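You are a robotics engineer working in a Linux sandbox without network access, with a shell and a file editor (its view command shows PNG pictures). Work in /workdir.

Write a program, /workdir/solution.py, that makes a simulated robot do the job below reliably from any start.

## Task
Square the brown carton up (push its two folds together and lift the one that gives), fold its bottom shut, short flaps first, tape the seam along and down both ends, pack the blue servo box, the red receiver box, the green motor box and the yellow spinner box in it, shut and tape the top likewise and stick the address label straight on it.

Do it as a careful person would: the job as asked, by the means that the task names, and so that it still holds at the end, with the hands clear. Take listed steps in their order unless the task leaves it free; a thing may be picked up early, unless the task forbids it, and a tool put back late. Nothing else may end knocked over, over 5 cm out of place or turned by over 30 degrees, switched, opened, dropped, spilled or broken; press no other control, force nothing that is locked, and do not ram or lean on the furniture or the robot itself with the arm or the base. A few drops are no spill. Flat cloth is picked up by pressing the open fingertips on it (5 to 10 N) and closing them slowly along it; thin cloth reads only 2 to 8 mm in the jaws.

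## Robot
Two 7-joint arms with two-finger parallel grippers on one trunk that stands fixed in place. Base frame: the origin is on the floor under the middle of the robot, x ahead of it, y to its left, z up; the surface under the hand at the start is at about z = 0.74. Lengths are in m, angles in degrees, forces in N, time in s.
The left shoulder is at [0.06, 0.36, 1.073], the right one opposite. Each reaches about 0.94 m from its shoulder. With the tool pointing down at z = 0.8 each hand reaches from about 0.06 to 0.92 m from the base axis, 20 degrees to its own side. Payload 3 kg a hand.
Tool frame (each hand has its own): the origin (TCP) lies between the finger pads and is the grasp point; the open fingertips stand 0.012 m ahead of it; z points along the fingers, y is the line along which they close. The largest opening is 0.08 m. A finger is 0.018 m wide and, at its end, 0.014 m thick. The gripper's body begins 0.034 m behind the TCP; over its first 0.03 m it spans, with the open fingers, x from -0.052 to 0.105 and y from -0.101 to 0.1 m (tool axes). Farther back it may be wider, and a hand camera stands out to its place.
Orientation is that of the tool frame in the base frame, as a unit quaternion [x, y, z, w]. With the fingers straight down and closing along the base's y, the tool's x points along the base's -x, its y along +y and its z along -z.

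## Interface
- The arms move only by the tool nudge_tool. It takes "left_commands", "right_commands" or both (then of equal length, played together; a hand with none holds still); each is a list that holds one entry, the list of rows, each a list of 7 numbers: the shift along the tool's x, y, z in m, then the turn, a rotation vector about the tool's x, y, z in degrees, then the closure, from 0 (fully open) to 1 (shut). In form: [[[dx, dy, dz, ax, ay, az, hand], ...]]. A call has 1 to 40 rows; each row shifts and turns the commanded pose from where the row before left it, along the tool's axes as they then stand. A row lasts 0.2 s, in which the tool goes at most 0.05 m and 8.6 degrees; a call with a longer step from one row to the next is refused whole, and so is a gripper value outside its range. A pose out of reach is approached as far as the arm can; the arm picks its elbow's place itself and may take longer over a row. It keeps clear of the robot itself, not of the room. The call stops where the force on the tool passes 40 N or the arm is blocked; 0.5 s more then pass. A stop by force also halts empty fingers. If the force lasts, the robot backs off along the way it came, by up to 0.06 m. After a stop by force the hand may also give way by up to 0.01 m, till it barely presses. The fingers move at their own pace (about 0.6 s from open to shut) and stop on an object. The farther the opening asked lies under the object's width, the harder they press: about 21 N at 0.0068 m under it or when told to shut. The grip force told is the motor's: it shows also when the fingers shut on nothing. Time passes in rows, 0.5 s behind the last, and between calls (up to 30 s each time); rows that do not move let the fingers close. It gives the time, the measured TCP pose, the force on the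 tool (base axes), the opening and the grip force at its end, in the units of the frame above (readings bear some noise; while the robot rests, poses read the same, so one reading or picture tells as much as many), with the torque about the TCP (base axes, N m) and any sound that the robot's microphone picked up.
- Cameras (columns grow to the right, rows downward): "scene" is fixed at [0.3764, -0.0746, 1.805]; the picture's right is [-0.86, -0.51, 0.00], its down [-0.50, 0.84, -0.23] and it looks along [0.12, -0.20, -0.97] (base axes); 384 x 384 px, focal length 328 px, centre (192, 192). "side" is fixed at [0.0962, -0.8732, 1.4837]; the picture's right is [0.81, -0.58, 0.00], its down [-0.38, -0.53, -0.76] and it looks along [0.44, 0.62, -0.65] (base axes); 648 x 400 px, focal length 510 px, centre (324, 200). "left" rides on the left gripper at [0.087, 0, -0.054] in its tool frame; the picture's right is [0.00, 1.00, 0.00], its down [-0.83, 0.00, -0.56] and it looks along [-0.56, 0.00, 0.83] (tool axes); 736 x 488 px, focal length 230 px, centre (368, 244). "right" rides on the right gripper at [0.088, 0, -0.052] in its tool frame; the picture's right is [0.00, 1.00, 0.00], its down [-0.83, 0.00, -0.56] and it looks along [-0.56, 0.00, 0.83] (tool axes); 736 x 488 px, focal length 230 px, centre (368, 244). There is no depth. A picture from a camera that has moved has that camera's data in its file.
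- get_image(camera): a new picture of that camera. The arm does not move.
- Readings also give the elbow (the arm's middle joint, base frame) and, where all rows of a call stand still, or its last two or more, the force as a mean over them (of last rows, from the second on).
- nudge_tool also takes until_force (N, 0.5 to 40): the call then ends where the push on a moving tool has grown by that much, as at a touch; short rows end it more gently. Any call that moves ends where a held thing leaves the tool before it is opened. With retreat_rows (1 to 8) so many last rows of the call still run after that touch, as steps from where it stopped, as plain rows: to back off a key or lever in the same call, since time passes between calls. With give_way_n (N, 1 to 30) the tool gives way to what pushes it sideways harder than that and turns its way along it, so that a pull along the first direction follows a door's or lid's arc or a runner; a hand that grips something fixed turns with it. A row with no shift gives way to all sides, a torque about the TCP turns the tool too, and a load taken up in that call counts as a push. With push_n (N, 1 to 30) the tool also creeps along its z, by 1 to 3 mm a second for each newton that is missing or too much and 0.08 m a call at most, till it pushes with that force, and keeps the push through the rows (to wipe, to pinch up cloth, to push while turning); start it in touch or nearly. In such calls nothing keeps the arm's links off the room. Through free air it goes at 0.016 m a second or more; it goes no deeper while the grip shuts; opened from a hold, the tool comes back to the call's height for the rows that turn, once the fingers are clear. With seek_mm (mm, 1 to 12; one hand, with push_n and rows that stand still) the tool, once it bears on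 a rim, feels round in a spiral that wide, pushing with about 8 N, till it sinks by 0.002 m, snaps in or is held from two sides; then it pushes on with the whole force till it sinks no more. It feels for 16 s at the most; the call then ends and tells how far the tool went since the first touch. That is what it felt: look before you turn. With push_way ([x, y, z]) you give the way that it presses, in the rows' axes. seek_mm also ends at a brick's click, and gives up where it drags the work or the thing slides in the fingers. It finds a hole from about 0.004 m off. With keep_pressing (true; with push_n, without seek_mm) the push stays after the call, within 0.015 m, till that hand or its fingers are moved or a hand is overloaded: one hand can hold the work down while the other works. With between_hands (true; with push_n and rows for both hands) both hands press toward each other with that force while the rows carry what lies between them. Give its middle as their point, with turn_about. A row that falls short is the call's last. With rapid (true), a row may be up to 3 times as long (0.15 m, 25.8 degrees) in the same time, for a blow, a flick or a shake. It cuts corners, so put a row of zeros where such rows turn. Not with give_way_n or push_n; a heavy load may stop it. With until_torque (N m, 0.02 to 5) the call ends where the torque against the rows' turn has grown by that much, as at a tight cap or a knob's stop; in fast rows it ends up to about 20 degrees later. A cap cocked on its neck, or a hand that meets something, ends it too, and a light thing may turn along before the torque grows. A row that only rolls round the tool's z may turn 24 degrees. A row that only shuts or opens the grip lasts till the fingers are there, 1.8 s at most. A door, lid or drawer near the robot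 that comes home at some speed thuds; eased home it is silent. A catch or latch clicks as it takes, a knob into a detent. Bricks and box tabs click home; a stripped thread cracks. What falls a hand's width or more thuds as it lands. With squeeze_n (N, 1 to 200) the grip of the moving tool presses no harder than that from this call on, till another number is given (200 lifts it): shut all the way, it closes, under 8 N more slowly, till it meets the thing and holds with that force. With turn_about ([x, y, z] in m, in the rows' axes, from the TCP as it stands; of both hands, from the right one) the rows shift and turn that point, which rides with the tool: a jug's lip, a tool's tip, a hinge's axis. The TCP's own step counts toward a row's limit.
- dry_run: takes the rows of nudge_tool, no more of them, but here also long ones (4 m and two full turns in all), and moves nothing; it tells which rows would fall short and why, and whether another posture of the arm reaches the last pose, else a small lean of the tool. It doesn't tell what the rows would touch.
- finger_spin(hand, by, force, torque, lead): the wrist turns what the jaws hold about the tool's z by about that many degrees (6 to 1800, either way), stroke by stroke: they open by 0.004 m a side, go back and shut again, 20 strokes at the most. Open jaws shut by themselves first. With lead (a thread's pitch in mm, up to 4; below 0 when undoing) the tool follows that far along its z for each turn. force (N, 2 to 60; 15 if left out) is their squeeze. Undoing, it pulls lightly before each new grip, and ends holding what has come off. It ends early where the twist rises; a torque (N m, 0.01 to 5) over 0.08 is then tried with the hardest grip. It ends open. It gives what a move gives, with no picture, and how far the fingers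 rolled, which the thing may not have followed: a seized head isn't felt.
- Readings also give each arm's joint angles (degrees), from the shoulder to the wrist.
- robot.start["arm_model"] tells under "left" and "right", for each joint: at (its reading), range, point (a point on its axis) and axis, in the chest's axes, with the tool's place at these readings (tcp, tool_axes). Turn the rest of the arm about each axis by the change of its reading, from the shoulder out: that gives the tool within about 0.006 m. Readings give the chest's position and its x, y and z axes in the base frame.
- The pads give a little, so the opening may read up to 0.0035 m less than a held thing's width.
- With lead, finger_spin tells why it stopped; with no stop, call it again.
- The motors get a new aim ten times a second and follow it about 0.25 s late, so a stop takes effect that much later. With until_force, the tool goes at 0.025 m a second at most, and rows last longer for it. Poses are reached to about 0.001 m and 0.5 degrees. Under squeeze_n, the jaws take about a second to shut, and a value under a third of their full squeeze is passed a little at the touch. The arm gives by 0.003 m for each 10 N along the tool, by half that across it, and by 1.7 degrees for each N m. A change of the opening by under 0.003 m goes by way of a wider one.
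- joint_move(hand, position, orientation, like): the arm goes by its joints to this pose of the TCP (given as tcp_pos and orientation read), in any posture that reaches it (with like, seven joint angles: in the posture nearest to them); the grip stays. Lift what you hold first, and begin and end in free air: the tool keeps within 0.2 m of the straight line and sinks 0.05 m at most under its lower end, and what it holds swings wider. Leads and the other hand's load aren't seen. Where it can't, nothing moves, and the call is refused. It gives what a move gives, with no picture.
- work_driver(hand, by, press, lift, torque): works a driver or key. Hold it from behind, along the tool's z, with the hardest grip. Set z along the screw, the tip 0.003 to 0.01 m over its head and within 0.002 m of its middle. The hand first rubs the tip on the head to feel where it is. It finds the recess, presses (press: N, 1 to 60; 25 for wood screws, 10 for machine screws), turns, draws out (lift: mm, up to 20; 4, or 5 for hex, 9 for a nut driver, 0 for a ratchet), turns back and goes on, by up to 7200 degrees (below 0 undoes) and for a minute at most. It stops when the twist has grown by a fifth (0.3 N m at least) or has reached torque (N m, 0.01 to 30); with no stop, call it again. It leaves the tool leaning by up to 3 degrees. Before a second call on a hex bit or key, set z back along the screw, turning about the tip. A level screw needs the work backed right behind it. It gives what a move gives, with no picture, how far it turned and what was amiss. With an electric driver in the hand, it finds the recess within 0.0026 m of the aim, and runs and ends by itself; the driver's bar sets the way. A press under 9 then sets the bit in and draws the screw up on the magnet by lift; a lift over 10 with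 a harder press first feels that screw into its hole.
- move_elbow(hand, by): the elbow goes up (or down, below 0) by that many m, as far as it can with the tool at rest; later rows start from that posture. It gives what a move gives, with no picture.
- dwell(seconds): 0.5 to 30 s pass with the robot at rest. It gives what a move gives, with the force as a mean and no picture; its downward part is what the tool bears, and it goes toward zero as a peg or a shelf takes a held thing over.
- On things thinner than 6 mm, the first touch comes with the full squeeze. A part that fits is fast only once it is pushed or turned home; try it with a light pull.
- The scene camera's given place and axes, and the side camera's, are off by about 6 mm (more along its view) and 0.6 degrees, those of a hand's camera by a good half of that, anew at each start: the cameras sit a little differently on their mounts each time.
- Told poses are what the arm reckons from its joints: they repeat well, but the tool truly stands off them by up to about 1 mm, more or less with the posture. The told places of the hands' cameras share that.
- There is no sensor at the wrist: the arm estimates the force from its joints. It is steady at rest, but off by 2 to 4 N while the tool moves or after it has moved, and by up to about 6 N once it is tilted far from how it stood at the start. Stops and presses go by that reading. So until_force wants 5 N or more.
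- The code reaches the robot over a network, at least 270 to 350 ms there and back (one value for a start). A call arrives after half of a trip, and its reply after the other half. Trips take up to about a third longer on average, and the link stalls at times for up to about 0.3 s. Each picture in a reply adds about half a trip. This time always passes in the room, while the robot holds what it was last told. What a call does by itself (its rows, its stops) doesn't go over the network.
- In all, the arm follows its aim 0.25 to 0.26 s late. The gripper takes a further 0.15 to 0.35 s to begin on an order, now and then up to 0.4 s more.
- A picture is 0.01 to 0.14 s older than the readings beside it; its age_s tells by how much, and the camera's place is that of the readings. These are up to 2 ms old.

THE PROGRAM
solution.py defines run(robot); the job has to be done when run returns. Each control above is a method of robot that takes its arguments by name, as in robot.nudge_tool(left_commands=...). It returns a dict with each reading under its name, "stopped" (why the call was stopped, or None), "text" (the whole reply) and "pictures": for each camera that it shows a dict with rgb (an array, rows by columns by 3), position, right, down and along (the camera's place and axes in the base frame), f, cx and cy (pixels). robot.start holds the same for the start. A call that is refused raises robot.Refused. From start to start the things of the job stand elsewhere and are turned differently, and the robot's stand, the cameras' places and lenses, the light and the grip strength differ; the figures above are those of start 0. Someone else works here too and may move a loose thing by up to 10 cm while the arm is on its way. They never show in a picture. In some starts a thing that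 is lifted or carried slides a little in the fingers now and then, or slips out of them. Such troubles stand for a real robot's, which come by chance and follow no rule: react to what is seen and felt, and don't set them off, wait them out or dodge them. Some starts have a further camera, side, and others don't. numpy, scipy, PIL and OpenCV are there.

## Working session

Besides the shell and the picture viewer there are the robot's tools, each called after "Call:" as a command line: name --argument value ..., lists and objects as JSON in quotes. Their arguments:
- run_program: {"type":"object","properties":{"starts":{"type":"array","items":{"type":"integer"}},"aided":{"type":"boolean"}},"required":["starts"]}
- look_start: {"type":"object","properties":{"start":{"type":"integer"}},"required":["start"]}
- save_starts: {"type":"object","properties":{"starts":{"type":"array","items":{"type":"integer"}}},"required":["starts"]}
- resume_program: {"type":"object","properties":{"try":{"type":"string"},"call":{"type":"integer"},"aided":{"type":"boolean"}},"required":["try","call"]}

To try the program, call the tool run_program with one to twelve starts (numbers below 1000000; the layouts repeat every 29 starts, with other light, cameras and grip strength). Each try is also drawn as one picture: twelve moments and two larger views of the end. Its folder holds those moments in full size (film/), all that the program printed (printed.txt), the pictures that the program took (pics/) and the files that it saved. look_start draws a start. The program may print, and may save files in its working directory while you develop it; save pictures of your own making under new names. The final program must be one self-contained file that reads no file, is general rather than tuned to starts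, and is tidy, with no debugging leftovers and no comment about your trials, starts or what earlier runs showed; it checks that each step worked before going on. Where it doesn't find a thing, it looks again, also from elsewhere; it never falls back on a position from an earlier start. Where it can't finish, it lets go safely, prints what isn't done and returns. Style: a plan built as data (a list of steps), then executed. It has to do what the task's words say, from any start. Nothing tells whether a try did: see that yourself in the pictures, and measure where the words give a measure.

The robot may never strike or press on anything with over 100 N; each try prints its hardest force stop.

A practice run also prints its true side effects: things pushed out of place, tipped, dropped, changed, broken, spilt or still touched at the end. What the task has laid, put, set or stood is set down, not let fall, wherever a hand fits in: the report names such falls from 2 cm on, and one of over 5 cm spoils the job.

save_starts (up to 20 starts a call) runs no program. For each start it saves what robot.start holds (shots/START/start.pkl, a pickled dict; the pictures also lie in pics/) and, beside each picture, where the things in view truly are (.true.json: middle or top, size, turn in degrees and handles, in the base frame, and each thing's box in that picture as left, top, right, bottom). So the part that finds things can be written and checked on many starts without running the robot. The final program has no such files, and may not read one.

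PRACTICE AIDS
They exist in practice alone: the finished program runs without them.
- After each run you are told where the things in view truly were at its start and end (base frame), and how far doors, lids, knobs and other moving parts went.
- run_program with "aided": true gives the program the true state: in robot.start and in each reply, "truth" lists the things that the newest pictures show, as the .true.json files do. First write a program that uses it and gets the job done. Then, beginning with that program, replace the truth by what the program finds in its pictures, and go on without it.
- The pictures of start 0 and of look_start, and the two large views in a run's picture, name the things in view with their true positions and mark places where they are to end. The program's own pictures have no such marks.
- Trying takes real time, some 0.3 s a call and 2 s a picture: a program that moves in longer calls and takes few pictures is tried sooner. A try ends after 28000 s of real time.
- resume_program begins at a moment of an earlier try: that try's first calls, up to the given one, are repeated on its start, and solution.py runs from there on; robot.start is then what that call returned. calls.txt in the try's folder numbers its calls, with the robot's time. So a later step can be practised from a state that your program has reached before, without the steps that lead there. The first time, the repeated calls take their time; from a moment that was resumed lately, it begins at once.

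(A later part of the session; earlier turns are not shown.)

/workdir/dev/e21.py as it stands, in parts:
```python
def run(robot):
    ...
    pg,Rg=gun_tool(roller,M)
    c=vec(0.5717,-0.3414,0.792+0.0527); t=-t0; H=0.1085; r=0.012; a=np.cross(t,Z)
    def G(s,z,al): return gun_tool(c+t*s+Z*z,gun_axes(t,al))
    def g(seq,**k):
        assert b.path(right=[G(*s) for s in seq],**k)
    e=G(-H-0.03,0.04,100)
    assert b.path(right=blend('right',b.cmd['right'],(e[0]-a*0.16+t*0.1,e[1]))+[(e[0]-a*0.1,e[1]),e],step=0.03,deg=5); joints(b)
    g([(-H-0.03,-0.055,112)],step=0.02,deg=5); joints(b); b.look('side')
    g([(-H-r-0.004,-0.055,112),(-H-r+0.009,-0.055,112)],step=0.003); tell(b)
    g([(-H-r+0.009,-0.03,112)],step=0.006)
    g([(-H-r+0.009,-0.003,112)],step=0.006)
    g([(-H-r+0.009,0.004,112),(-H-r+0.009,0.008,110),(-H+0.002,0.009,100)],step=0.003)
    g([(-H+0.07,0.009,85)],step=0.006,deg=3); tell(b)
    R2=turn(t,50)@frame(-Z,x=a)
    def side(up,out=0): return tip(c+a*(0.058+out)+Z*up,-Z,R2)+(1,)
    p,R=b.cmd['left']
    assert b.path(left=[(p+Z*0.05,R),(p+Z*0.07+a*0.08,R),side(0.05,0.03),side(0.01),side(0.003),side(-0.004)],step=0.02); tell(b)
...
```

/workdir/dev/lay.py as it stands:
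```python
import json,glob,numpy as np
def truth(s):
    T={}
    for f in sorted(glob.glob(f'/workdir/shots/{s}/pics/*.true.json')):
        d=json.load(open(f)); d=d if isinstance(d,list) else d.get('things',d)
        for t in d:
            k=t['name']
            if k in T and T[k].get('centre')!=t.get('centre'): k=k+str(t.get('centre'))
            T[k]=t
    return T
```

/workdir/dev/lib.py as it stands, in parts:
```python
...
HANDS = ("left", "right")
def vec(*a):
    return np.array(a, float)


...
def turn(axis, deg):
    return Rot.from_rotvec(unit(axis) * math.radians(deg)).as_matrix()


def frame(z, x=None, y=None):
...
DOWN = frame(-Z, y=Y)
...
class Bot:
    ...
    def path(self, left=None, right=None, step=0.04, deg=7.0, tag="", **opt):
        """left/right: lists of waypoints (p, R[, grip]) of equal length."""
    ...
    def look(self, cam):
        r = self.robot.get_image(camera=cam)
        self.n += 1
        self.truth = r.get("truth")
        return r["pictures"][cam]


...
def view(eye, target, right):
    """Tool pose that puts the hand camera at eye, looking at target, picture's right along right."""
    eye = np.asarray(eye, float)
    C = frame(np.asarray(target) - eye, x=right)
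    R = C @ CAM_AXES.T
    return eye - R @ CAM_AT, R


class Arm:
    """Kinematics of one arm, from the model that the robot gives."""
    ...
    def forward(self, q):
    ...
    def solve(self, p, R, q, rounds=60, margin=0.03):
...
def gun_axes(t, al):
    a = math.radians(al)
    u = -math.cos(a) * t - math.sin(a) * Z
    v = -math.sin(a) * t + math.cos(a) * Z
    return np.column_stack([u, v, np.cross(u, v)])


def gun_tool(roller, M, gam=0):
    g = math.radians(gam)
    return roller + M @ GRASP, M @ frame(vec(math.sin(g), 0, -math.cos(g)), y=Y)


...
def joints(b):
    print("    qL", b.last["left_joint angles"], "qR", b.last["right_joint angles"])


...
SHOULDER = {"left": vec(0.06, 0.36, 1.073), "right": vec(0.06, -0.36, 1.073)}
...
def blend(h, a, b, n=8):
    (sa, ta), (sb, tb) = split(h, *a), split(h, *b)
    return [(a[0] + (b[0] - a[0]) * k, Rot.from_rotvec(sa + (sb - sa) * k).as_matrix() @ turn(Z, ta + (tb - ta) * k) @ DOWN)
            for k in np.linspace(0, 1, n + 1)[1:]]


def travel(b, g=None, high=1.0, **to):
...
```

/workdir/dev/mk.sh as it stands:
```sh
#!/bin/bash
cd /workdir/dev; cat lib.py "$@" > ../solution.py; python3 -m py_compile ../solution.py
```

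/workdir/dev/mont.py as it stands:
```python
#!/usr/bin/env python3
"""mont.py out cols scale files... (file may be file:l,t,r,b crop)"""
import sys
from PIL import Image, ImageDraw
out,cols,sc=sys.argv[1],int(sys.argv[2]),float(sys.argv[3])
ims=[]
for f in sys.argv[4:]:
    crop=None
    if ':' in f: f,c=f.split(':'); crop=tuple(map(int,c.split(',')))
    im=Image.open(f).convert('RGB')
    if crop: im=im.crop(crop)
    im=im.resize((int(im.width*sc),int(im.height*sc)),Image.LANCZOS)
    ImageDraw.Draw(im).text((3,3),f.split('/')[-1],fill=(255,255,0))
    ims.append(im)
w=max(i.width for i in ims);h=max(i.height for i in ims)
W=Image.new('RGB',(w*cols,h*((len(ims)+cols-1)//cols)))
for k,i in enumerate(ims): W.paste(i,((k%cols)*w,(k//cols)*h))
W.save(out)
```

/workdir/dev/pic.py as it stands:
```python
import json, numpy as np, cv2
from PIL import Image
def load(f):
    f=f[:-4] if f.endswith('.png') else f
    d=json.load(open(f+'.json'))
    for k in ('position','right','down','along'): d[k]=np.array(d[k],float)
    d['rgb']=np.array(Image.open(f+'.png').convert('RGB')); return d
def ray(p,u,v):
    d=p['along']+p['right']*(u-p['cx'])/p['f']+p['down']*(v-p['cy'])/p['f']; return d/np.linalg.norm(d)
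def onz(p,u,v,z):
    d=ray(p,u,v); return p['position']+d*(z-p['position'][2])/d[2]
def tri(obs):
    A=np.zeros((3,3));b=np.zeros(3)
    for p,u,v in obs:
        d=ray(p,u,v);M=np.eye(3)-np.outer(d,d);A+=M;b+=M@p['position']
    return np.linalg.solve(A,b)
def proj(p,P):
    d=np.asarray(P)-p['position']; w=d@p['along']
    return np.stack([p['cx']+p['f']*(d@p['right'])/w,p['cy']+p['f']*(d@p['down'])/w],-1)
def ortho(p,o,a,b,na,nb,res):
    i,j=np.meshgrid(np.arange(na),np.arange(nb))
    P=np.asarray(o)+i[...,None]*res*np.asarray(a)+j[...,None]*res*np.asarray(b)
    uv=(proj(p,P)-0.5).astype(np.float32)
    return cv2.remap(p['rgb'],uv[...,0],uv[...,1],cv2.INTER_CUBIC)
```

Call:
resume_program --try "037_start10" --call 200 --aided true

```text
start 10: the program crashed; ended at 654 s after 1 calls; force stops 0; side effects: parcel back top is still touched; parcel front top is still touched; parcel gun is still touched; picture: runs/038_start10/film.png
truly, at the start (base frame, m): brown carton middle [0.538, -0.269, 0.742], turned -90.0 degrees; blue servo box middle [0.733, -0.023, 0.754], turned -156.0 degrees; brown carton inside top [0.494, -0.269, 0.818], turned -90.0 degrees; red receiver box middle [0.469, -0.076, 0.752], turned -161.0 degrees; green motor box middle [0.393, -0.022, 0.76], turned -1.0 degrees; yellow spinner box middle [0.595, -0.012, 0.758], turned 171.0 degrees; address label middle [0.743, -0.144, 0.815], turned -90.0 degrees; brown carton back bottom flap middle [0.449, -0.419, 0.751], turned to 0.0 degrees (shut 90.0, open 0.0); brown carton back wall middle [0.538, -0.419, 0.751], turned to 178.0 degrees (shut 90.0, open 0.0); brown carton back top flap middle [0.627, -0.419, 0.751], turned to 0.0 degrees (shut 90.0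, open 0.0); grey sock middle [0.705, 0.126, 0.771], its own corners (two of the hem, then the upper outer ends) [[0.659, 0.146, 0.743], [0.695, 0.106, 0.754], [0.713, 0.134, 0.741], [0.73, 0.181, 0.742]], the middle of its top edge [0.713, 0.139, 0.83], 22% lying open; red tape gun middle [0.582, -0.66, 0.769], turned 10.0 degrees; grey sock middle [0.561, 0.13, 0.769], its own corners (two of the hem, then the upper outer ends) [[0.535, 0.095, 0.745], [0.59, 0.147, 0.749], [0.548, 0.166, 0.75], [0.593, 0.171, 0.75]], the middle of its top edge [0.559, 0.091, 0.775], 21% lying open; brown carton front bottom flap middle [0.449, -0.269, 0.742], turned to 0.0 degrees (shut 90.0, open 0.0); brown carton left bottom flap middle [0.453, -0.239, 0.748], turned to 0.0 degrees (shut 90.0, open 0.0); brown carton left wall middle [0.538, -0.239, 0.748], turned to 2.0 degrees (shut 90.0, open 0.0)
truly, at the end (base frame, m): brown carton middle [0.557, -0.266, 0.792], turned 11.0 degrees; address label middle [0.743, -0.144, 0.815], turned -90.0 degrees; brown carton left top flap middle [0.507, -0.353, 0.839], turned to 89.7 degrees (shut 90.0, open 0.0); brown carton front top flap middle [0.564, -0.304, 0.843], turned to 90.0 degrees (shut 90.0, open 0.0); red tape gun middle [0.781, -0.415, 1.017], turned -172.0 degrees; brown carton back top flap middle [0.585, -0.378, 0.843], turned to 90.0 degrees (shut 90.0, open 0.0); brown carton left wall middle [0.47, -0.362, 0.792], turned to 87.5 degrees (shut 90.0, open 0.0); brown carton back wall middle [0.592, -0.416, 0.792], turned to 92.5 degrees (shut 90.0, open 0.0); brown carton right top flap middle [0.642, -0.329, 0.839], turned to 89.7 degrees (shut 90.0, open 0.0); brown carton right wall middle [0.679, -0.321, 0.792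], turned to 87.5 degrees (shut 90.0, open 0.0); carton leaflet middle [0.907, -0.434, 0.873], turned -90.0 degrees; label feeder middle [0.769, -0.144, 0.777], turned -90.0 degrees
truly, parts that move: brown carton back bottom flap turns from 90 (shut) to 0 (open) degrees: 0 at the start, 0 to 0 on the way, 0 at the end; brown carton back wall turns from 90 (shut) to 0 (open) degrees: 178 at the start, 92.5 to 178 on the way, 92.5 at the end; brown carton back top flap turns from 90 (shut) to 0 (open) degrees: 0 at the start, 0 to 90 on the way, 90 at the end; brown carton front bottom flap turns from 90 (shut) to 0 (open) degrees: 0 at the start, 0 to 0 on the way, 0 at the end; brown carton left bottom flap turns from 90 (shut) to 0 (open) degrees: 0 at the start, 0 to 0 on the way, 0 at the end; brown carton left wall turns from 90 (shut) to 0 (open) degrees: 2 at the start, 2 to 87.5 on the way, 87.5 at the end; brown carton front top flap turns from 90 (shut) to 0 (open) degrees: 39.4 at the start, 39.4 to 90 on the way, 90 at the end; brown carton left top flap turns from 90 (shut) to 0 (open) degrees: 88.4 at the start, 88.4 to 89.7 on the way, 89.7 at the end
[1] t654 |R 771,-415,1064 e0,-116,1 F2,0,-2 w21.9
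   SHORT ['right hand out of reach, approached as far as the arm can: row 36 (row 36: the arm is stretched; short by 0.026 m and 0.0 degrees)']
Traceback (most recent call last):
  File "solution.py", line 345, in run
    assert b.path(right=blend('right',b.cmd['right'],(e[0]-a*0.16+t*0.1,e[1]))+[(e[0]-a*0.1,e[1]),e],step=0.03,deg=5); joints(b)
           ~~~~~~^^^^^^^^^^^^^^^^^^^^^^^^^^^^^^^^^^^^^^^^^^^^^^^^^^^^^^^^^^^^^^^^^^^^^^^^^^^^^^^^^^^^^^^^^^^^^^^^^^^^
AssertionError
```

```bash
cd /workdir/dev; cat >> lib.py <<'EOF'


def stretch(h, p, R):
    d = p - 0.2104 * R[:, 2] - SHOULDER[h]
    par = d @ R[:, 2]
    return math.hypot(par, math.sqrt(max(d @ d - par * par, 0)) - 0.088)
EOF
sed -i "s|assert b.path(right=blend('right',b.cmd\['right'\],(e\[0\]-a\*0.16+t\*0.1,e\[1\]))+\[(e\[0\]-a\*0.1,e\[1\]),e\]|assert b.path(right=blend('right',b.cmd['right'],(e[0]+Z*0.07+t*0.08,e[1]))+[(e[0]+Z*0.02,e[1]),e]|" e21.py
python3 - <<'EOF'
from lib import *
t=-turn(Z,11)@X;c=vec(0.5717,-0.3414,0.8447);H=0.1085;r=0.012
for s,z,al in [(-H-0.03,0.04,100),(-H-0.03,-0.055,112),(-H-r+0.009,0.004,112),(-H+0.07,0.009,85),(H+r+0.003,-0.004,20),(H+r-0.005,-0.055,20),(H+r+0.05,-0.057,55)]:
    p,R=gun_tool(c+t*s+Z*z,gun_axes(t,al)); print(p.round(3),round(stretch('right',p,R),3))
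EOF
./mk.sh e21.py
```

```text
[ 0.771 -0.299  1.063] 0.684
[ 0.806 -0.292  0.951] 0.726
[ 0.779 -0.297  1.01 ] 0.694
[ 0.625 -0.327  1.043] 0.553
[ 0.288 -0.392  0.936] 0.332
[ 0.296 -0.391  0.885] 0.352
[ 0.325 -0.385  0.96 ] 0.344
```

Call:
resume_program --try "037_start10" --call 200 --aided true

```text
start 10: the program crashed; ended at 658 s after 2 calls; force stops 0; side effects: parcel back top is still touched; parcel front top is still touched; parcel gun is still touched; picture: runs/039_start10/film.png
truly, at the start (base frame, m): brown carton middle [0.538, -0.269, 0.742], turned -90.0 degrees; blue servo box middle [0.733, -0.023, 0.754], turned -156.0 degrees; brown carton inside top [0.494, -0.269, 0.818], turned -90.0 degrees; red receiver box middle [0.469, -0.076, 0.752], turned -161.0 degrees; green motor box middle [0.393, -0.022, 0.76], turned -1.0 degrees; yellow spinner box middle [0.595, -0.012, 0.758], turned 171.0 degrees; address label middle [0.743, -0.144, 0.815], turned -90.0 degrees; brown carton back bottom flap middle [0.449, -0.419, 0.751], turned to 0.0 degrees (shut 90.0, open 0.0); brown carton back wall middle [0.538, -0.419, 0.751], turned to 178.0 degrees (shut 90.0, open 0.0); brown carton back top flap middle [0.627, -0.419, 0.751], turned to 0.0 degrees (shut 90.0, open 0.0); grey sock middle [0.705, 0.126, 0.771], its own corners (two of the hem, then the upper outer ends) [[0.659, 0.146, 0.743], [0.695, 0.106, 0.754], [0.713, 0.134, 0.741], [0.73, 0.181, 0.742]], the middle of its top edge [0.713, 0.139, 0.83], 22% lying open; red tape gun middle [0.582, -0.66, 0.769], turned 10.0 degrees; grey sock middle [0.561, 0.13, 0.769], its own corners (two of the hem, then the upper outer ends) [[0.535, 0.095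, 0.745], [0.59, 0.147, 0.749], [0.548, 0.166, 0.75], [0.593, 0.171, 0.75]], the middle of its top edge [0.559, 0.091, 0.775], 21% lying open; brown carton front bottom flap middle [0.449, -0.269, 0.742], turned to 0.0 degrees (shut 90.0, open 0.0); brown carton left bottom flap middle [0.453, -0.239, 0.748], turned to 0.0 degrees (shut 90.0, open 0.0); brown carton left wall middle [0.538, -0.239, 0.748], turned to 2.0 degrees (shut 90.0, open 0.0)
truly, at the end (base frame, m): brown carton middle [0.557, -0.266, 0.792], turned 11.0 degrees; blue servo box middle [0.565, -0.297, 0.757], turned 11.0 degrees; green motor box middle [0.562, -0.312, 0.791], turned -78.0 degrees; address label middle [0.743, -0.144, 0.815], turned -90.0 degrees; brown carton left top flap middle [0.507, -0.353, 0.839], turned to 89.8 degrees (shut 90.0, open 0.0); brown carton front top flap middle [0.564, -0.304, 0.843], turned to 90.1 degrees (shut 90.0, open 0.0); red tape gun middle [0.804, -0.295, 0.913], turned -170.0 degrees; brown carton back top flap middle [0.585, -0.378, 0.843], turned to 90.1 degrees (shut 90.0, open 0.0); brown carton left wall middle [0.47, -0.362, 0.792], turned to 87.5 degrees (shut 90.0, open 0.0); brown carton back wall middle [0.592, -0.416, 0.792], turned to 92.5 degrees (shut 90.0, open 0.0); brown carton right top flap middle [0.642, -0.329, 0.839], turned to 89.8 degrees (shut 90.0, open 0.0); brown carton right wall middle [0.679, -0.321, 0.792], turned to 87.5 degrees (shut 90.0, open 0.0); carton leaflet middle [0.912, -0.434, 0.873], turned -90.0 degrees; label feeder middle [0.769, -0.144, 0.777], turned -90.0 degrees
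truly, parts that move: brown carton back bottom flap turns from 90 (shut) to 0 (open) degrees: 0 at the start, 0 to 90 on the way, 90 at the end; brown carton back wall turns from 90 (shut) to 0 (open) degrees: 178 at the start, 92.5 to 178 on the way, 92.5 at the end; brown carton back top flap turns from 90 (shut) to 0 (open) degrees: 0 at the start, 0 to 90.1 on the way, 90.1 at the end; brown carton front bottom flap turns from 90 (shut) to 0 (open) degrees: 0 at the start, 0 to 0 on the way, 0 at the end; brown carton left bottom flap turns from 90 (shut) to 0 (open) degrees: 0 at the start, 0 to 0 on the way, 0 at the end; brown carton left wall turns from 90 (shut) to 0 (open) degrees: 2 at the start, 2 to 87.5 on the way, 87.5 at the end; brown carton left top flap turns from 90 (shut) to 0 (open) degrees: 89.7 at the start, 89.7 to 89.8 on the way, 89.8 at the end; brown carton front top flap turns from 90 (shut) to 0 (open) degrees: 90 at the start, 90 to 90.1 on the way, 90.1 at the end
[1] t654 |R 773,-300,1064 e2,-1,1 F2,-0,-2 w21.9
    qL [55.8, 58.0, 2.8, 68.5, -32.2, 29.2, 50.7] qR [-9.3, 55.8, -7.4, 58.3, 85.1, 114.3, 73.1]
[2] t658 |R 803,-293,960 e-3,-1,10 F0,1,-3 w21.9
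   SHORT ['right hand out of reach, approached as far as the arm can: row 6 (row 6: the arm is stretched; short by 0.011 m and 1.0 degrees)']
Traceback (most recent call last):
  File "solution.py", line 352, in run
    g([(-H-0.03,-0.055,112)],step=0.02,deg=5); joints(b); b.look('side')
    ~^^^^^^^^^^^^^^^^^^^^^^^^^^^^^^^^^^^^^^^^
  File "solution.py", line 349, in g
    assert b.path(right=[G(*s) for s in seq],**k)
           ~~~~~~^^^^^^^^^^^^^^^^^^^^^^^^^^^^^^^^
AssertionError
```

```bash
cd /workdir/dev; python3 - <<'EOF'
s=open('e21.py').read()
import re
s=re.sub(r"    assert b.path\(right=blend.*\n","",s)
s=s.replace("g([(-H-0.03,-0.055,112)],step=0.02,deg=5)","g([(-H-0.019,0.0,108),(-H-0.017,-0.055,110)],step=0.015,deg=5)")
s=s.replace("(-H-r-0.004,-0.055,112),(-H-r+0.009,-0.055,112)","(-H-r+0.009,-0.055,112)")
open('e21.py','w').write(s)
from lib import *
t=-turn(Z,11)@X;c=vec(0.5717,-0.3414,0.8447);H=0.1085;r=0.012
for s,z,al in [(-H-0.017,-0.055,110),(-H-r+0.009,-0.055,112)]:
    p,R=gun_tool(c+t*s+Z*z,gun_axes(t,al)); print(p.round(3),round(stretch('right',p,R),3))
import json,glob
for f in sorted(glob.glob('/workdir/runs/036_start10/pics/*true*'))[:1]: print(f)
EOF
./mk.sh e21.py
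```

```text
[ 0.787 -0.295  0.954] 0.708
[ 0.779 -0.297  0.951] 0.701
```

Call:
resume_program --try "039_start10" --call 201 --aided true

```text
start 10: the program crashed; ended at 657 s after 1 calls; force stops 0; side effects: parcel back top is still touched; parcel front top is still touched; parcel gun is still touched; picture: runs/040_start10/film.png
truly, at the start (base frame, m): brown carton middle [0.538, -0.269, 0.742], turned -90.0 degrees; blue servo box middle [0.733, -0.023, 0.754], turned -156.0 degrees; brown carton inside top [0.494, -0.269, 0.818], turned -90.0 degrees; red receiver box middle [0.469, -0.076, 0.752], turned -161.0 degrees; green motor box middle [0.393, -0.022, 0.76], turned -1.0 degrees; yellow spinner box middle [0.595, -0.012, 0.758], turned 171.0 degrees; address label middle [0.743, -0.144, 0.815], turned -90.0 degrees; brown carton back bottom flap middle [0.449, -0.419, 0.751], turned to 0.0 degrees (shut 90.0, open 0.0); brown carton back wall middle [0.538, -0.419, 0.751], turned to 178.0 degrees (shut 90.0, open 0.0); brown carton back top flap middle [0.627, -0.419, 0.751], turned to 0.0 degrees (shut 90.0, open 0.0); grey sock middle [0.705, 0.126, 0.771], its own corners (two of the hem, then the upper outer ends) [[0.659, 0.146, 0.743], [0.695, 0.106, 0.754], [0.713, 0.134, 0.741], [0.73, 0.181, 0.742]], the middle of its top edge [0.713, 0.139, 0.83], 22% lying open; red tape gun middle [0.582, -0.66, 0.769], turned 10.0 degrees; grey sock middle [0.561, 0.13, 0.769], its own corners (two of the hem, then the upper outer ends) [[0.535, 0.095, 0.745], [0.59, 0.147, 0.749], [0.548, 0.166, 0.75], [0.593, 0.171, 0.75]], the middle of its top edge [0.559, 0.091, 0.775], 21% lying open; brown carton front bottom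 flap middle [0.449, -0.269, 0.742], turned to 0.0 degrees (shut 90.0, open 0.0); brown carton left bottom flap middle [0.453, -0.239, 0.748], turned to 0.0 degrees (shut 90.0, open 0.0); brown carton left wall middle [0.538, -0.239, 0.748], turned to 2.0 degrees (shut 90.0, open 0.0)
truly, at the end (base frame, m): brown carton middle [0.557, -0.266, 0.792], turned 11.0 degrees; blue servo box middle [0.565, -0.297, 0.757], turned 11.0 degrees; green motor box middle [0.562, -0.312, 0.791], turned -78.0 degrees; address label middle [0.743, -0.144, 0.815], turned -90.0 degrees; brown carton left top flap middle [0.507, -0.353, 0.839], turned to 89.6 degrees (shut 90.0, open 0.0); brown carton front top flap middle [0.564, -0.304, 0.847], turned to 84.1 degrees (shut 90.0, open 0.0); red tape gun middle [0.787, -0.297, 0.922], turned -170.0 degrees; brown carton back top flap middle [0.585, -0.378, 0.845], turned to 86.5 degrees (shut 90.0, open 0.0); brown carton left wall middle [0.47, -0.362, 0.792], turned to 87.5 degrees (shut 90.0, open 0.0); brown carton back wall middle [0.592, -0.416, 0.792], turned to 92.5 degrees (shut 90.0, open 0.0); brown carton right top flap middle [0.642, -0.329, 0.839], turned to 89.6 degrees (shut 90.0, open 0.0); brown carton right wall middle [0.679, -0.321, 0.792], turned to 87.5 degrees (shut 90.0, open 0.0); carton leaflet middle [0.907, -0.434, 0.873], turned -90.0 degrees; label feeder middle [0.769, -0.144, 0.777], turned -90.0 degrees
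truly, parts that move: brown carton back bottom flap turns from 90 (shut) to 0 (open) degrees: 0 at the start, 0 to 90 on the way, 90 at the end; brown carton back wall turns from 90 (shut) to 0 (open) degrees: 178 at the start, 92.5 to 178 on the way, 92.5 at the end; brown carton back top flap turns from 90 (shut) to 0 (open) degrees: 0 at the start, 0 to 90 on the way, 86.5 at the end; brown carton front bottom flap turns from 90 (shut) to 0 (open) degrees: 0 at the start, 0 to 0 on the way, 0 at the end; brown carton left bottom flap turns from 90 (shut) to 0 (open) degrees: 0 at the start, 0 to 0 on the way, 0 at the end; brown carton left wall turns from 90 (shut) to 0 (open) degrees: 2 at the start, 2 to 87.5 on the way, 87.5 at the end; brown carton left top flap turns from 90 (shut) to 0 (open) degrees: 89.7 at the start, 89.6 to 89.7 on the way, 89.6 at the end; brown carton front top flap turns from 90 (shut) to 0 (open) degrees: 90 at the start, 84.1 to 90 on the way, 84.1 at the end
[1] t656 |R 785,-295,970 e-2,0,15 F0,1,-2 w21.9 STOP stopped in row 8 (left hand): the arm was blocked (hand on something outside); the commanded pose is now the m
Traceback (most recent call last):
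  File "solution.py", line 351, in run
    g([(-H-0.019,0.0,108),(-H-0.017,-0.055,110)],step=0.015,deg=5); joints(b); b.look('side')
    ~^^^^^^^^^^^^^^^^^^^^^^^^^^^^^^^^^^^^^^^^^^^^^^^^^^^^^^^^^^^^^
  File "solution.py", line 349, in g
    assert b.path(right=[G(*s) for s in seq],**k)
           ~~~~~~^^^^^^^^^^^^^^^^^^^^^^^^^^^^^^^^
AssertionError
```

```bash
cd /workdir/dev; cat > e22.py <<'EOF'

def run(robot):
    print(robot.start['text'][:1500])
    b = Bot(robot); b.look('side'); b.look('left'); b.look('right'); b.look('scene')
EOF
./mk.sh e22.py; tail -3 ../runs/040_start10/calls.txt
```

```text
200 645.5 s nudge_tool
201 653.8 s nudge_tool
202 656.3 s nudge_tool
```

Call:
resume_program --try "040_start10" --call 202

```text
start 10: the program ran to its end; ended at 659 s after 4 calls; force stops 0; side effects: parcel back top is still touched; parcel front top is still touched; parcel gun is still touched; picture: runs/041_start10/film.png
truly, at the start (base frame, m): brown carton middle [0.538, -0.269, 0.742], turned -90.0 degrees; blue servo box middle [0.733, -0.023, 0.754], turned -156.0 degrees; brown carton inside top [0.494, -0.269, 0.818], turned -90.0 degrees; red receiver box middle [0.469, -0.076, 0.752], turned -161.0 degrees; green motor box middle [0.393, -0.022, 0.76], turned -1.0 degrees; yellow spinner box middle [0.595, -0.012, 0.758], turned 171.0 degrees; address label middle [0.743, -0.144, 0.815], turned -90.0 degrees; brown carton back bottom flap middle [0.449, -0.419, 0.751], turned to 0.0 degrees (shut 90.0, open 0.0); brown carton back wall middle [0.538, -0.419, 0.751], turned to 178.0 degrees (shut 90.0, open 0.0); brown carton back top flap middle [0.627, -0.419, 0.751], turned to 0.0 degrees (shut 90.0, open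 0.0); grey sock middle [0.705, 0.126, 0.771], its own corners (two of the hem, then the upper outer ends) [[0.659, 0.146, 0.743], [0.695, 0.106, 0.754], [0.713, 0.134, 0.741], [0.73, 0.181, 0.742]], the middle of its top edge [0.713, 0.139, 0.83], 22% lying open; red tape gun middle [0.582, -0.66, 0.769], turned 10.0 degrees; grey sock middle [0.561, 0.13, 0.769], its own corners (two of the hem, then the upper outer ends) [[0.535, 0.095, 0.745], [0.59, 0.147, 0.749], [0.548, 0.166, 0.75], [0.593, 0.171, 0.75]], the middle of its top edge [0.559, 0.091, 0.775], 21% lying open; brown carton front bottom flap middle [0.449, -0.269, 0.742], turned to 0.0 degrees (shut 90.0, open 0.0); brown carton left bottom flap middle [0.453, -0.239, 0.748], turned to 0.0 degrees (shut 90.0, open 0.0); brown carton left wall middle [0.538, -0.239, 0.748], turned to 2.0 degrees (shut 90.0, open 0.0)
truly, at the end (base frame, m): brown carton middle [0.557, -0.266, 0.792], turned 11.0 degrees; blue servo box middle [0.565, -0.297, 0.757], turned 11.0 degrees; address label middle [0.743, -0.144, 0.815], turned -90.0 degrees; brown carton left top flap middle [0.507, -0.353, 0.839], turned to 89.6 degrees (shut 90.0, open 0.0); brown carton front top flap middle [0.564, -0.304, 0.847], turned to 84.1 degrees (shut 90.0, open 0.0); red tape gun middle [0.787, -0.297, 0.922], turned -170.0 degrees; brown carton back top flap middle [0.585, -0.378, 0.845], turned to 86.5 degrees (shut 90.0, open 0.0); brown carton left wall middle [0.47, -0.362, 0.792], turned to 87.5 degrees (shut 90.0, open 0.0); brown carton back wall middle [0.592, -0.416, 0.792], turned to 92.5 degrees (shut 90.0, open 0.0); brown carton right top flap middle [0.642, -0.329, 0.839], turned to 89.6 degrees (shut 90.0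, open 0.0); brown carton right wall middle [0.679, -0.321, 0.792], turned to 87.5 degrees (shut 90.0, open 0.0); carton leaflet middle [0.907, -0.434, 0.873], turned -90.0 degrees; label feeder middle [0.769, -0.144, 0.777], turned -90.0 degrees
truly, parts that move: brown carton back bottom flap turns from 90 (shut) to 0 (open) degrees: 0 at the start, 0 to 90 on the way, 90 at the end; brown carton back wall turns from 90 (shut) to 0 (open) degrees: 178 at the start, 92.5 to 178 on the way, 92.5 at the end; brown carton back top flap turns from 90 (shut) to 0 (open) degrees: 0 at the start, 0 to 90 on the way, 86.5 at the end; brown carton front bottom flap turns from 90 (shut) to 0 (open) degrees: 0 at the start, 0 to 0 on the way, 0 at the end; brown carton left bottom flap turns from 90 (shut) to 0 (open) degrees: 0 at the start, 0 to 0 on the way, 0 at the end; brown carton left wall turns from 90 (shut) to 0 (open) degrees: 2 at the start, 2 to 87.5 on the way, 87.5 at the end; brown carton left top flap turns from 90 (shut) to 0 (open) degrees: 89.7 at the start, 89.6 to 89.7 on the way, 89.6 at the end; brown carton front top flap turns from 90 (shut) to 0 (open) degrees: 90 at the start, 84.1 to 90 on the way, 84.1 at the end
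clock: 656.3
left_tcp_pos: [0.5159, -0.3423, 0.8635]
left_orientation: [0.258, 0.929, -0.07, 0.255]
left_contact_force: [-3.1, 1.3, 3.0]
left_ft_torque: [0.2, -0.35, 0.32]
left_width: 0.08
left_grasp_force: 0.8
left_joint angles: [55.9, 57.5, 2.7, 68.7, -32.3, 29.4, 50.7]
left_elbow: [0.231, 0.1001, 1.173]
right_tcp_pos: [0.7856, -0.2952, 0.9694]
right_orientation: [-0.536, -0.462, -0.348, 0.615]
right_contact_force: [0.0, 1.0, -1.6]
right_ft_torque: [-0.44, 0.28, 0.01]
right_width: 0.0219
right_grasp_force: 33.7
right_joint angles: [-11.9, 69.6, -1.3, 46.4, 80.1, 111.6, 81.6]
right_elbow: [0.3782, -0.4288, 1.106]
right joints allow a turn about the tool's z of: [20.0, -290.0]
chest position: [0.0001, -0.0, 1.0729]
chest axes: [[1.0, 0.0, -0.0001], [0.0, 1.0, 0.0], [0.0001, 0.0, 1.0]]
stops so far: 3, the hardest at 47 N
stopped in row 8 (left hand): the arm was blocked (hand on something outside); the commanded pose is now the measured one
```

```bash
cd /workdir; r=runs/041_start10; python3 dev/mont.py /tmp/m.png 2 1.0 $r/pics/*_side.png $r/pics/*_left.png $r/pics/*_right.png $r/pics/*_scene.png
```

```text
(no output)
```

View /tmp/m.png

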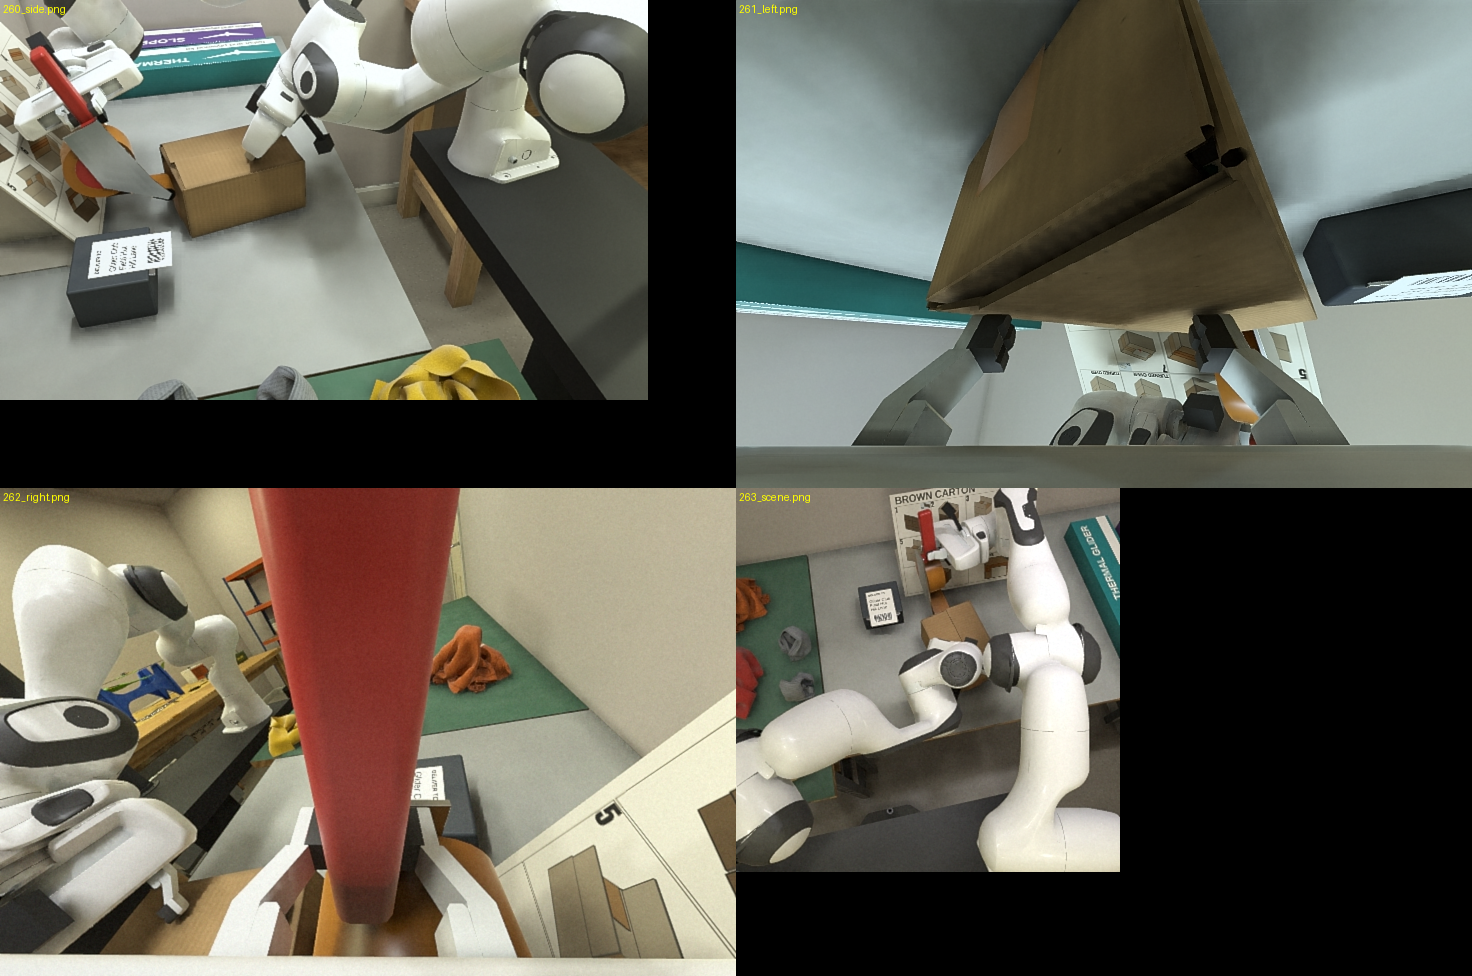

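```bash
cd /workdir/dev; python3 - <<'EOF'
from lib import *
import pickle
np.set_printoptions(precision=4,suppress=True,linewidth=150)
S=pickle.load(open('../shots/10/start.pkl','rb'))
print(S.keys())
for h in HANDS:
    A=Arm(S,h); print(h,np.degrees(A.at),np.degrees(A.low),np.degrees(A.high))
    p,R,P,ax=A.forward(np.zeros(7)); print(p); print(R); print(np.hstack([P,ax]))
for h,q in (('left',[55.9,57.5,2.7,68.7,-32.3,29.4,50.7]),('right',[-11.9,69.6,-1.3,46.4,80.1,111.6,81.6])):
    p,R,P,ax=Arm(S,h).forward(np.radians(q)); print(p); print(np.hstack([P,ax]))
for s in (0,5,11,17,25):
    S=pickle.load(open(f'../shots/{s}/start.pkl','rb')); print(s,S['chest position'],S['chest axes'][0],Arm(S,'right').forward(np.zeros(7))[2][1], S['left_joint angles'],S['right_joint angles'])
print(S['text'][-900:])
EOF
```

```text
dict_keys(['stopped', 'text', 'clock', 'left_tcp_pos', 'left_orientation', 'left_contact_force', 'left_ft_torque', 'left_width', 'left_grasp_force', 'left_joint angles', 'left_elbow', 'right_tcp_pos', 'right_orientation', 'right_contact_force', 'right_ft_torque', 'right_width', 'right_grasp_force', 'right_joint angles', 'right_elbow', 'chest position', 'chest axes', 'pictures', 'arm_model'])
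left [26.22 22.27  4.23 90.79 -1.75 66.99 30.84] [-164.  -99. -164.    6. -164.  -33. -209.] [164.  99. 164. 174. 164. 179. 119.]
[-0.028   0.36    1.9799]
[[ 1.     -0.0005 -0.    ]
 [ 0.0005  1.      0.    ]
 [ 0.     -0.      1.    ]]
[[ 0.0599  0.36    1.0729  0.      0.     -1.    ]
 [ 0.0599  0.36    1.0729 -0.0004  1.      0.    ]
 [ 0.0599  0.3601  1.3889 -0.     -0.     -1.    ]
 [ 0.1424  0.3601  1.3889 -0.0004  1.     -0.0001]
 [ 0.0599  0.3601  1.7728 -0.     -0.0001 -1.    ]
 [ 0.0599  0.3601  1.7728 -0.0005  1.     -0.0001]
 [-0.0281  0.36    1.8799  0.     -0.     -1.    ]]
right [-15.69 -11.44   0.72 143.44   0.19  48.04 -15.17] [-164.  -99. -164.    6. -164.  -33. -209.] [164.  99. 164. 174. 164. 179. 119.]
[-0.0279 -0.36    1.9799]
[[ 1.     -0.0003 -0.    ]
 [ 0.0003  1.     -0.    ]
 [ 0.      0.      1.    ]]
[[ 0.0601 -0.36    1.0729  0.      0.      1.    ]
 [ 0.0601 -0.36    1.0729 -0.0003  1.      0.    ]
 [ 0.0602 -0.36    1.3889  0.0001 -0.      1.    ]
 [ 0.1427 -0.3599  1.3889 -0.0004  1.     -0.    ]
 [ 0.0602 -0.36    1.7729 -0.     -0.      1.    ]
 [ 0.0602 -0.36    1.7729 -0.0003  1.      0.    ]
 [-0.0279 -0.36    1.8799 -0.     -0.      1.    ]]
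[ 0.5162 -0.3422  0.8638]
[[ 0.0599  0.36    1.0729  0.      0.     -1.    ]
 [ 0.0599  0.36    1.0729  0.8278  0.561   0.    ]
 [ 0.2094  0.1394  1.2426 -0.4732  0.6982 -0.5373]
 [ 0.231   0.1006  1.1731  0.8411  0.5394 -0.0398]
 [ 0.4193 -0.2047  1.0132 -0.4161  0.6921  0.5898]
 [ 0.4193 -0.2047  1.0132  0.8956  0.1997  0.3975]
 [ 0.4722 -0.3159  0.9497 -0.4397  0.2626  0.8589]]
[ 0.7853 -0.294   0.9697]
[[ 0.0601 -0.36    1.0729  0.      0.      1.    ]
 [ 0.0601 -0.36    1.0729  0.2059  0.9786  0.    ]
 [ 0.35   -0.421   1.183   0.9172 -0.193   0.3485]
 [ 0.3778 -0.4287  1.1057  0.2136  0.9767 -0.0212]
 [ 0.7498 -0.5121  1.0116  0.8761 -0.2011 -0.4382]
 [ 0.7498 -0.5121  1.0116  0.4625  0.0941  0.8816]
 [ 0.8049 -0.392   0.9699 -0.196   0.9806 -0.0018]]
0 [0.0, 0.0001, 1.0732] [1.0, 0.0004, 0.0] [ 0.0601 -0.3599  1.0732] [26.8, 13.1, 5.1, 107.2, -1.3, 59.8, 32.5] [-14.4, -23.0, -0.1, 142.9, 0.0, 60.1, -14.4]
5 [-0.0, 0.0, 1.0729] [1.0, 0.0, 0.0] [ 0.06   -0.36    1.0729] [31.1, -1.5, 4.0, 129.9, 0.1, 51.6, 35.0] [-5.0, -22.6, 0.4, 145.4, 0.2, 57.1, -4.7]
11 [-0.0001, -0.0001, 1.0729] [1.0, 0.0004, 0.0] [ 0.06   -0.3601  1.0729] [38.4, 10.1, 4.9, 117.2, -1.1, 52.7, 43.9] [-11.6, -13.4, 0.6, 146.7, 0.0, 46.7, -11.0]
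17 [-0.0, -0.0002, 1.0729] [1.0, 0.0004, 0.0] [ 0.0601 -0.3602  1.0729] [29.5, 20.0, 7.3, 93.0, -2.7, 67.2, 37.4] [-4.4, -38.9, -0.8, 155.8, -0.5, 63.1, -4.8]
25 [-0.0, -0.0001, 1.073] [1.0, 0.0004, 0.0] [ 0.0601 -0.3601  1.073 ] [35.1, -12.6, 7.1, 133.2, 1.7, 59.3, 41.1] [-8.9, -6.9, 1.0, 131.2, 0.1, 55.8, -8.0]
clock: 0.0
left_tcp_pos: [0.4084, 0.041, 1.0672]
left_orientation: [0.0, 1.0, 0.0, 0.0]
left_contact_force: [0.0, 0.0, 0.0]
left_ft_torque: [0.0, 0.0, 0.0]
left_width: 0.08
left_grasp_force: 0.0
left_joint angles: [35.1, -12.6, 7.1, 133.2, 1.7, 59.3, 41.1]
left_elbow: [0.0629, 0.3449, 1.3989]
right_tcp_pos: [0.5512, -0.4275, 1.0417]
right_orientation: [-0.001, 1.0, 0.0, 0.0]
right_contact_force: [0.0, 0.0, 0.0]
right_ft_torque: [0.0, 0.0, 0.0]
right_width: 0.08
right_grasp_force: 0.0
right_joint angles: [-8.9, -6.9, 1.0, 131.2, 0.1, 55.8, -8.0]
right_elbow: [0.104, -0.3651, 1.397]
chest position: [-0.0, -0.0001, 1.073]
chest axes: [[1.0, 0.0004, 0.0], [-0.0004, 1.0, 0.0], [0.0, 0.0, 1.0]]
```

```bash
cd /workdir/dev; python3 - <<'EOF'
from lay import truth
import collections
names=collections.Counter()
for s in range(29):
    T=truth(s)
    for k,t in T.items():
        names[t['name']]+=1
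        if 'leaflet' in k or 'feeder' in k: print(s,t)
print(names)
EOF
python3 - <<'EOF'
import sys; sys.path.insert(0,'/workdir/dev')
from pic import *
np.set_printoptions(precision=3,suppress=True)
a=load('/workdir/runs/037_start10/pics/281_right.png'); b=load('/workdir/runs/037_start10/pics/287_left.png'); c=load('/workdir/runs/037_start10/pics/283_right.png')
print('bottom right',onz(a,587,292,0.74),onz(b,367,750-488,0.74))
print('bottom left',onz(a,328,383,0.74),onz(c,1187-736,192,0.74))
print('top right',tri([(a,456,55),(b,428,843-488)]),'top left',tri([(a,222,253),(b,596,838-488)]))
print('stand',onz(c,1162-736,74,0.74))
print('label near corners',onz(c,1038-736,309,0.815),onz(c,1167-736,308,0.815),'far',onz(c,1051-736,153,0.815),onz(c,1153-736,152,0.815))
print('feeder',onz(c,1011-736,256,0.814),onz(c,1194-736,256,0.814),onz(c,1030-736,129,0.814),onz(c,1175-736,128,0.814),'lip',onz(c,1023-736,268,0.814),onz(c,1182-736,268,0.814))
EOF
```

```text
0 {'name': 'label feeder', 'centre': [0.764, -0.122, 0.777], 'size': [0.12, 0.118, 0.075], 'yaw': -69.0, 'tilt': 0, 'foot_top_z': [0.74, 0.815], 'box': [337, 144, 389, 179]}
2 {'name': 'label feeder', 'centre': [0.763, -0.167, 0.777], 'size': [0.12, 0.118, 0.075], 'yaw': -93.0, 'tilt': 0, 'foot_top_z': [0.74, 0.815], 'box': [110, 169, 199, 246]}
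13 {'name': 'label feeder', 'centre': [0.721, -0.102, 0.777], 'size': [0.12, 0.118, 0.075], 'yaw': -120.0, 'tilt': 0, 'foot_top_z': [0.74, 0.815], 'box': [323, 133, 379, 189]}
15 {'name': 'label feeder', 'centre': [0.796, -0.073, 0.777], 'size': [0.12, 0.118, 0.075], 'yaw': -110.0, 'tilt': 0, 'foot_top_z': [0.74, 0.815], 'box': [130, 164, 233, 262]}
17 {'name': 'label feeder', 'centre': [0.774, -0.161, 0.777], 'size': [0.12, 0.118, 0.075], 'yaw': -78.0, 'tilt': 0, 'foot_top_z': [0.74, 0.815], 'box': [362, 114, 430, 180]}
18 {'name': 'label feeder', 'centre': [0.778, -0.088, 0.777], 'size': [0.12, 0.118, 0.075], 'yaw': -90.0, 'tilt': 0, 'foot_top_z': [0.74, 0.815], 'box': [384, 141, 436, 199]}
20 {'name': 'label feeder', 'centre': [0.819, -0.144, 0.777], 'size': [0.12, 0.118, 0.075], 'yaw': -90.0, 'tilt': 0, 'foot_top_z': [0.74, 0.815], 'box': [354, 139, 420, 201]}
23 {'name': 'label feeder', 'centre': [0.769, -0.144, 0.777], 'size': [0.12, 0.118, 0.075], 'yaw': -90.0, 'tilt': 0, 'foot_top_z': [0.74, 0.815], 'box': [190, 179, 254, 243]}
26 {'name': 'label feeder', 'centre': [0.672, -0.111, 0.777], 'size': [0.12, 0.118, 0.075], 'yaw': -85.0, 'tilt': 0, 'foot_top_z': [0.74, 0.815], 'box': [318, 119, 394, 163]}
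Counter({'grey sock': 44, 'blue servo box': 29, 'brown carton inside': 29, 'red receiver box': 29, 'green motor box': 29, 'yellow spinner box': 29, 'address label': 29, 'brown carton back wall': 29, 'brown carton back bottom flap': 29, 'brown carton': 28, 'brown carton left bottom flap': 23, 'brown carton front bottom flap': 21, 'brown carton left wall': 19, 'brown carton back top flap': 18, 'brown carton right bottom flap': 16, 'brown carton right wall': 15, 'yellow polishing cloth': 15, 'label feeder': 9, 'brown carton right top flap': 6, 'red terry cloth': 5, 'brown carton left top flap': 4, 'red tape gun': 3, 'brown carton front top flap': 2})
bottom right [ 0.807 -0.645  0.74 ] [ 0.805 -0.625  0.74 ]
bottom left [ 0.811 -0.22   0.74 ] [ 0.815 -0.236  0.74 ]
top right [ 0.96  -0.647  1.001] top left [ 0.959 -0.223  1.004]
stand [ 1.01  -0.227  0.74 ]
label near corners [ 0.684 -0.104  0.815] [ 0.684 -0.182  0.815] far [ 0.802 -0.103  0.815] [ 0.802 -0.183  0.815]
feeder [ 0.717 -0.083  0.814] [ 0.717 -0.203  0.814] [ 0.828 -0.083  0.814] [ 0.828 -0.203  0.814] lip [ 0.709 -0.092  0.814] [ 0.709 -0.194  0.814]
```

```bash
cd /workdir/dev; tail -3 ../runs/027_start10/calls.txt; cat > e23.py <<'EOF'

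def run(robot):
    b = Bot(robot)
    be=30; z=vec(math.cos(math.radians(be)),0,-math.sin(math.radians(be)))
    R=frame(z,x=Y)
    P=vec(0.686+0.015,-0.144,0.815)-0.012*z
    assert travel(b,0,high=1.08,left=(vec(0.45,0.2,1.1),DOWN),right=(vec(0.55,-0.5,1.1),DOWN))
    assert travel(b,0,left=view(vec(0.66,0.06,0.86),vec(0.70,-0.144,0.81),-X))
    assert travel(b,0.65,high=1.08,right=(P+vec(-0.04,0.03,0.15),R)); joints(b)
    assert b.path(right=[(P+vec(-0.03,0,0.02),R),(P+vec(-0.025,0,0),R)],step=0.02); joints(b); b.look('right')
    assert b.path(right=[(P,R)],step=0.005); b.look('left')
    assert b.path(right=[(P,R,1),(P,R,1)]); b.look('left')
    assert b.path(right=[(P+vec(-0.003,0,0.02),R)],step=0.004); b.look('left')
    assert b.path(right=[(P+vec(-0.02,0,0.1),R)],step=0.008); b.look('left'); b.look('right'); b.look('side')
    print([t for t in b.truth if 'label' in t['name']])
EOF
./mk.sh e23.py; python3 - <<'EOF'
from lib import *
import pickle
S=pickle.load(open('../shots/10/start.pkl','rb'))
A=Arm(S,'right')
z=vec(.866,0,-.5)
for x in (Y,-Y):
    q=A.at
    for p,R in blend('right',(vec(0.55,-0.5,1.1),DOWN),(vec(0.69,-0.144,0.822),frame(z,x=x)),20): q,e=A.solve(p,R,q)
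    print(np.degrees(q).round(),e)
print(stretch('left',*view(vec(0.66,0.06,0.86),vec(0.70,-0.144,0.81),-X)),view(vec(0.66,0.06,0.86),vec(0.70,-0.144,0.81),-X))
EOF
```

```text
97 348.1 s get_image
98 348.6 s get_image
99 349.2 s get_image
[ 63.  58. -38. 119.  25. -31. 117.] 0.0237417054531802
[ 77.  73. -60. 122.  -5. -31. -17.] 0.01719180362224222
0.6198922152138194 (array([ 0.67749281, -0.01927806,  0.79759815]), array([[-0.10493552, -0.9823448 ,  0.15487809],
       [ 0.3380941 , -0.18170128, -0.92340512],
       [ 0.93524377, -0.04453463,  0.3511919 ]]))
```

```bash
cd /workdir/dev; python3 - <<'EOF'
from lib import *
import pickle
np.set_printoptions(precision=3,suppress=True)
S=pickle.load(open('../shots/10/start.pkl','rb'))
A=Arm(S,'right')
for be in (35,40,45):
  z=vec(math.cos(math.radians(be)),0,-math.sin(math.radians(be)))
  for P in (vec(0.69,-0.144,0.822),vec(0.6,-0.11,0.822),vec(0.83,-0.15,0.822),vec(0.5,-0.3,0.87)):
   for x in (Y,-Y):
    q=A.at
    for p,R in blend('right',(vec(0.55,-0.5,1.1),DOWN),(P,frame(z,x=x)),20): q,e=A.solve(p,R,q)
    print(be,P,x[1],np.degrees(q).round(),round(e,4))
A=Arm(S,'left');q=A.at
v=view(vec(0.66,0.06,0.90),vec(0.70,-0.144,0.81),X);print(v)
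for p,R in blend('left',(vec(0.45,0.2,1.1),DOWN),v,20): q,e=A.solve(p,R,q)
print(np.degrees(q).round(),round(e,4))
EOF
```

```text
35 [ 0.69  -0.144  0.822] 1.0 [ 58.  54. -34. 120.  19. -31. 117.] 0.0082
35 [ 0.69  -0.144  0.822] -1.0 [ 67.  61. -49. 122.  -0. -31. -36.] 0.0041
35 [ 0.6   -0.11   0.822] 1.0 [ 75.  52. -38. 132.  31. -31. 117.] 0.0168
35 [ 0.6   -0.11   0.822] -1.0 [  13.   29.   15.  126. -136.   37.   62.] 0.0
35 [ 0.83  -0.15   0.822] 1.0 [ 41.  65. -29.  90.  15. -19. 113.] 0.0001
35 [ 0.83  -0.15   0.822] -1.0 [ 47.  69. -46.  89. -20. -19. -23.] 0.0
35 [ 0.5  -0.3   0.87] 1.0 [ 88.  25. -68. 165.   5. -31. 117.] 0.0798
35 [ 0.5  -0.3   0.87] -1.0 [ 96.  27. -75. 169.   6. -31. -61.] 0.086
40 [ 0.69  -0.144  0.822] 1.0 [ 55.  50. -32. 122.  14. -28. 117.] 0.0001
40 [ 0.69  -0.144  0.822] -1.0 [ 72.  67. -62. 119. -31. -31.  -2.] 0.0
40 [ 0.6   -0.11   0.822] 1.0 [ 70.  47. -35. 134.  25. -31. 117.] 0.0024
40 [ 0.6   -0.11   0.822] -1.0 [  17.   29.    9.  124. -131.   29.   58.] 0.0
40 [ 0.83  -0.15   0.822] 1.0 [ 38.  62. -27.  90.   9. -13. 115.] 0.0
40 [ 0.83  -0.15   0.822] -1.0 [ 40.  63. -37.  88. -30. -13. -23.] 0.0
40 [ 0.5  -0.3   0.87] 1.0 [ 81.  22. -66. 165.  -2. -31. 117.] 0.0602
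40 [ 0.5  -0.3   0.87] -1.0 [ 91.  26. -79. 167. -13. -31. -53.] 0.0631
45 [ 0.69  -0.144  0.822] 1.0 [ 52.  47. -31. 121.  10. -22. 117.] 0.0
45 [ 0.69  -0.144  0.822] -1.0 [ 67.  61. -59. 116. -43. -27.   1.] 0.0
45 [ 0.6   -0.11   0.822] 1.0 [ 68.  44. -34. 134.  21. -26. 117.] 0.0
45 [ 0.6   -0.11   0.822] -1.0 [  21.   29.    3.  122. -125.   22.   53.] 0.0
45 [ 0.83  -0.15   0.822] 1.0 [ 35.  59. -24.  90.   3.  -7. 117.] 0.0
45 [ 0.83  -0.15   0.822] -1.0 [ 31.  58. -25.  87. -36.  -6. -27.] 0.0
45 [ 0.5  -0.3   0.87] 1.0 [ 78.  17. -66. 166.  -4. -31. 113.] 0.0427
45 [ 0.5  -0.3   0.87] -1.0 [ 81.  18. -70. 166.  -5. -31. -65.] 0.0444
(array([ 0.677, -0.041,  0.901]), array([[-0.099,  0.984,  0.146],
       [ 0.839,  0.162, -0.519],
       [-0.535,  0.071, -0.842]]))
[ 19.  37.  14.  99.  35.  25. -83.] 0.0
```

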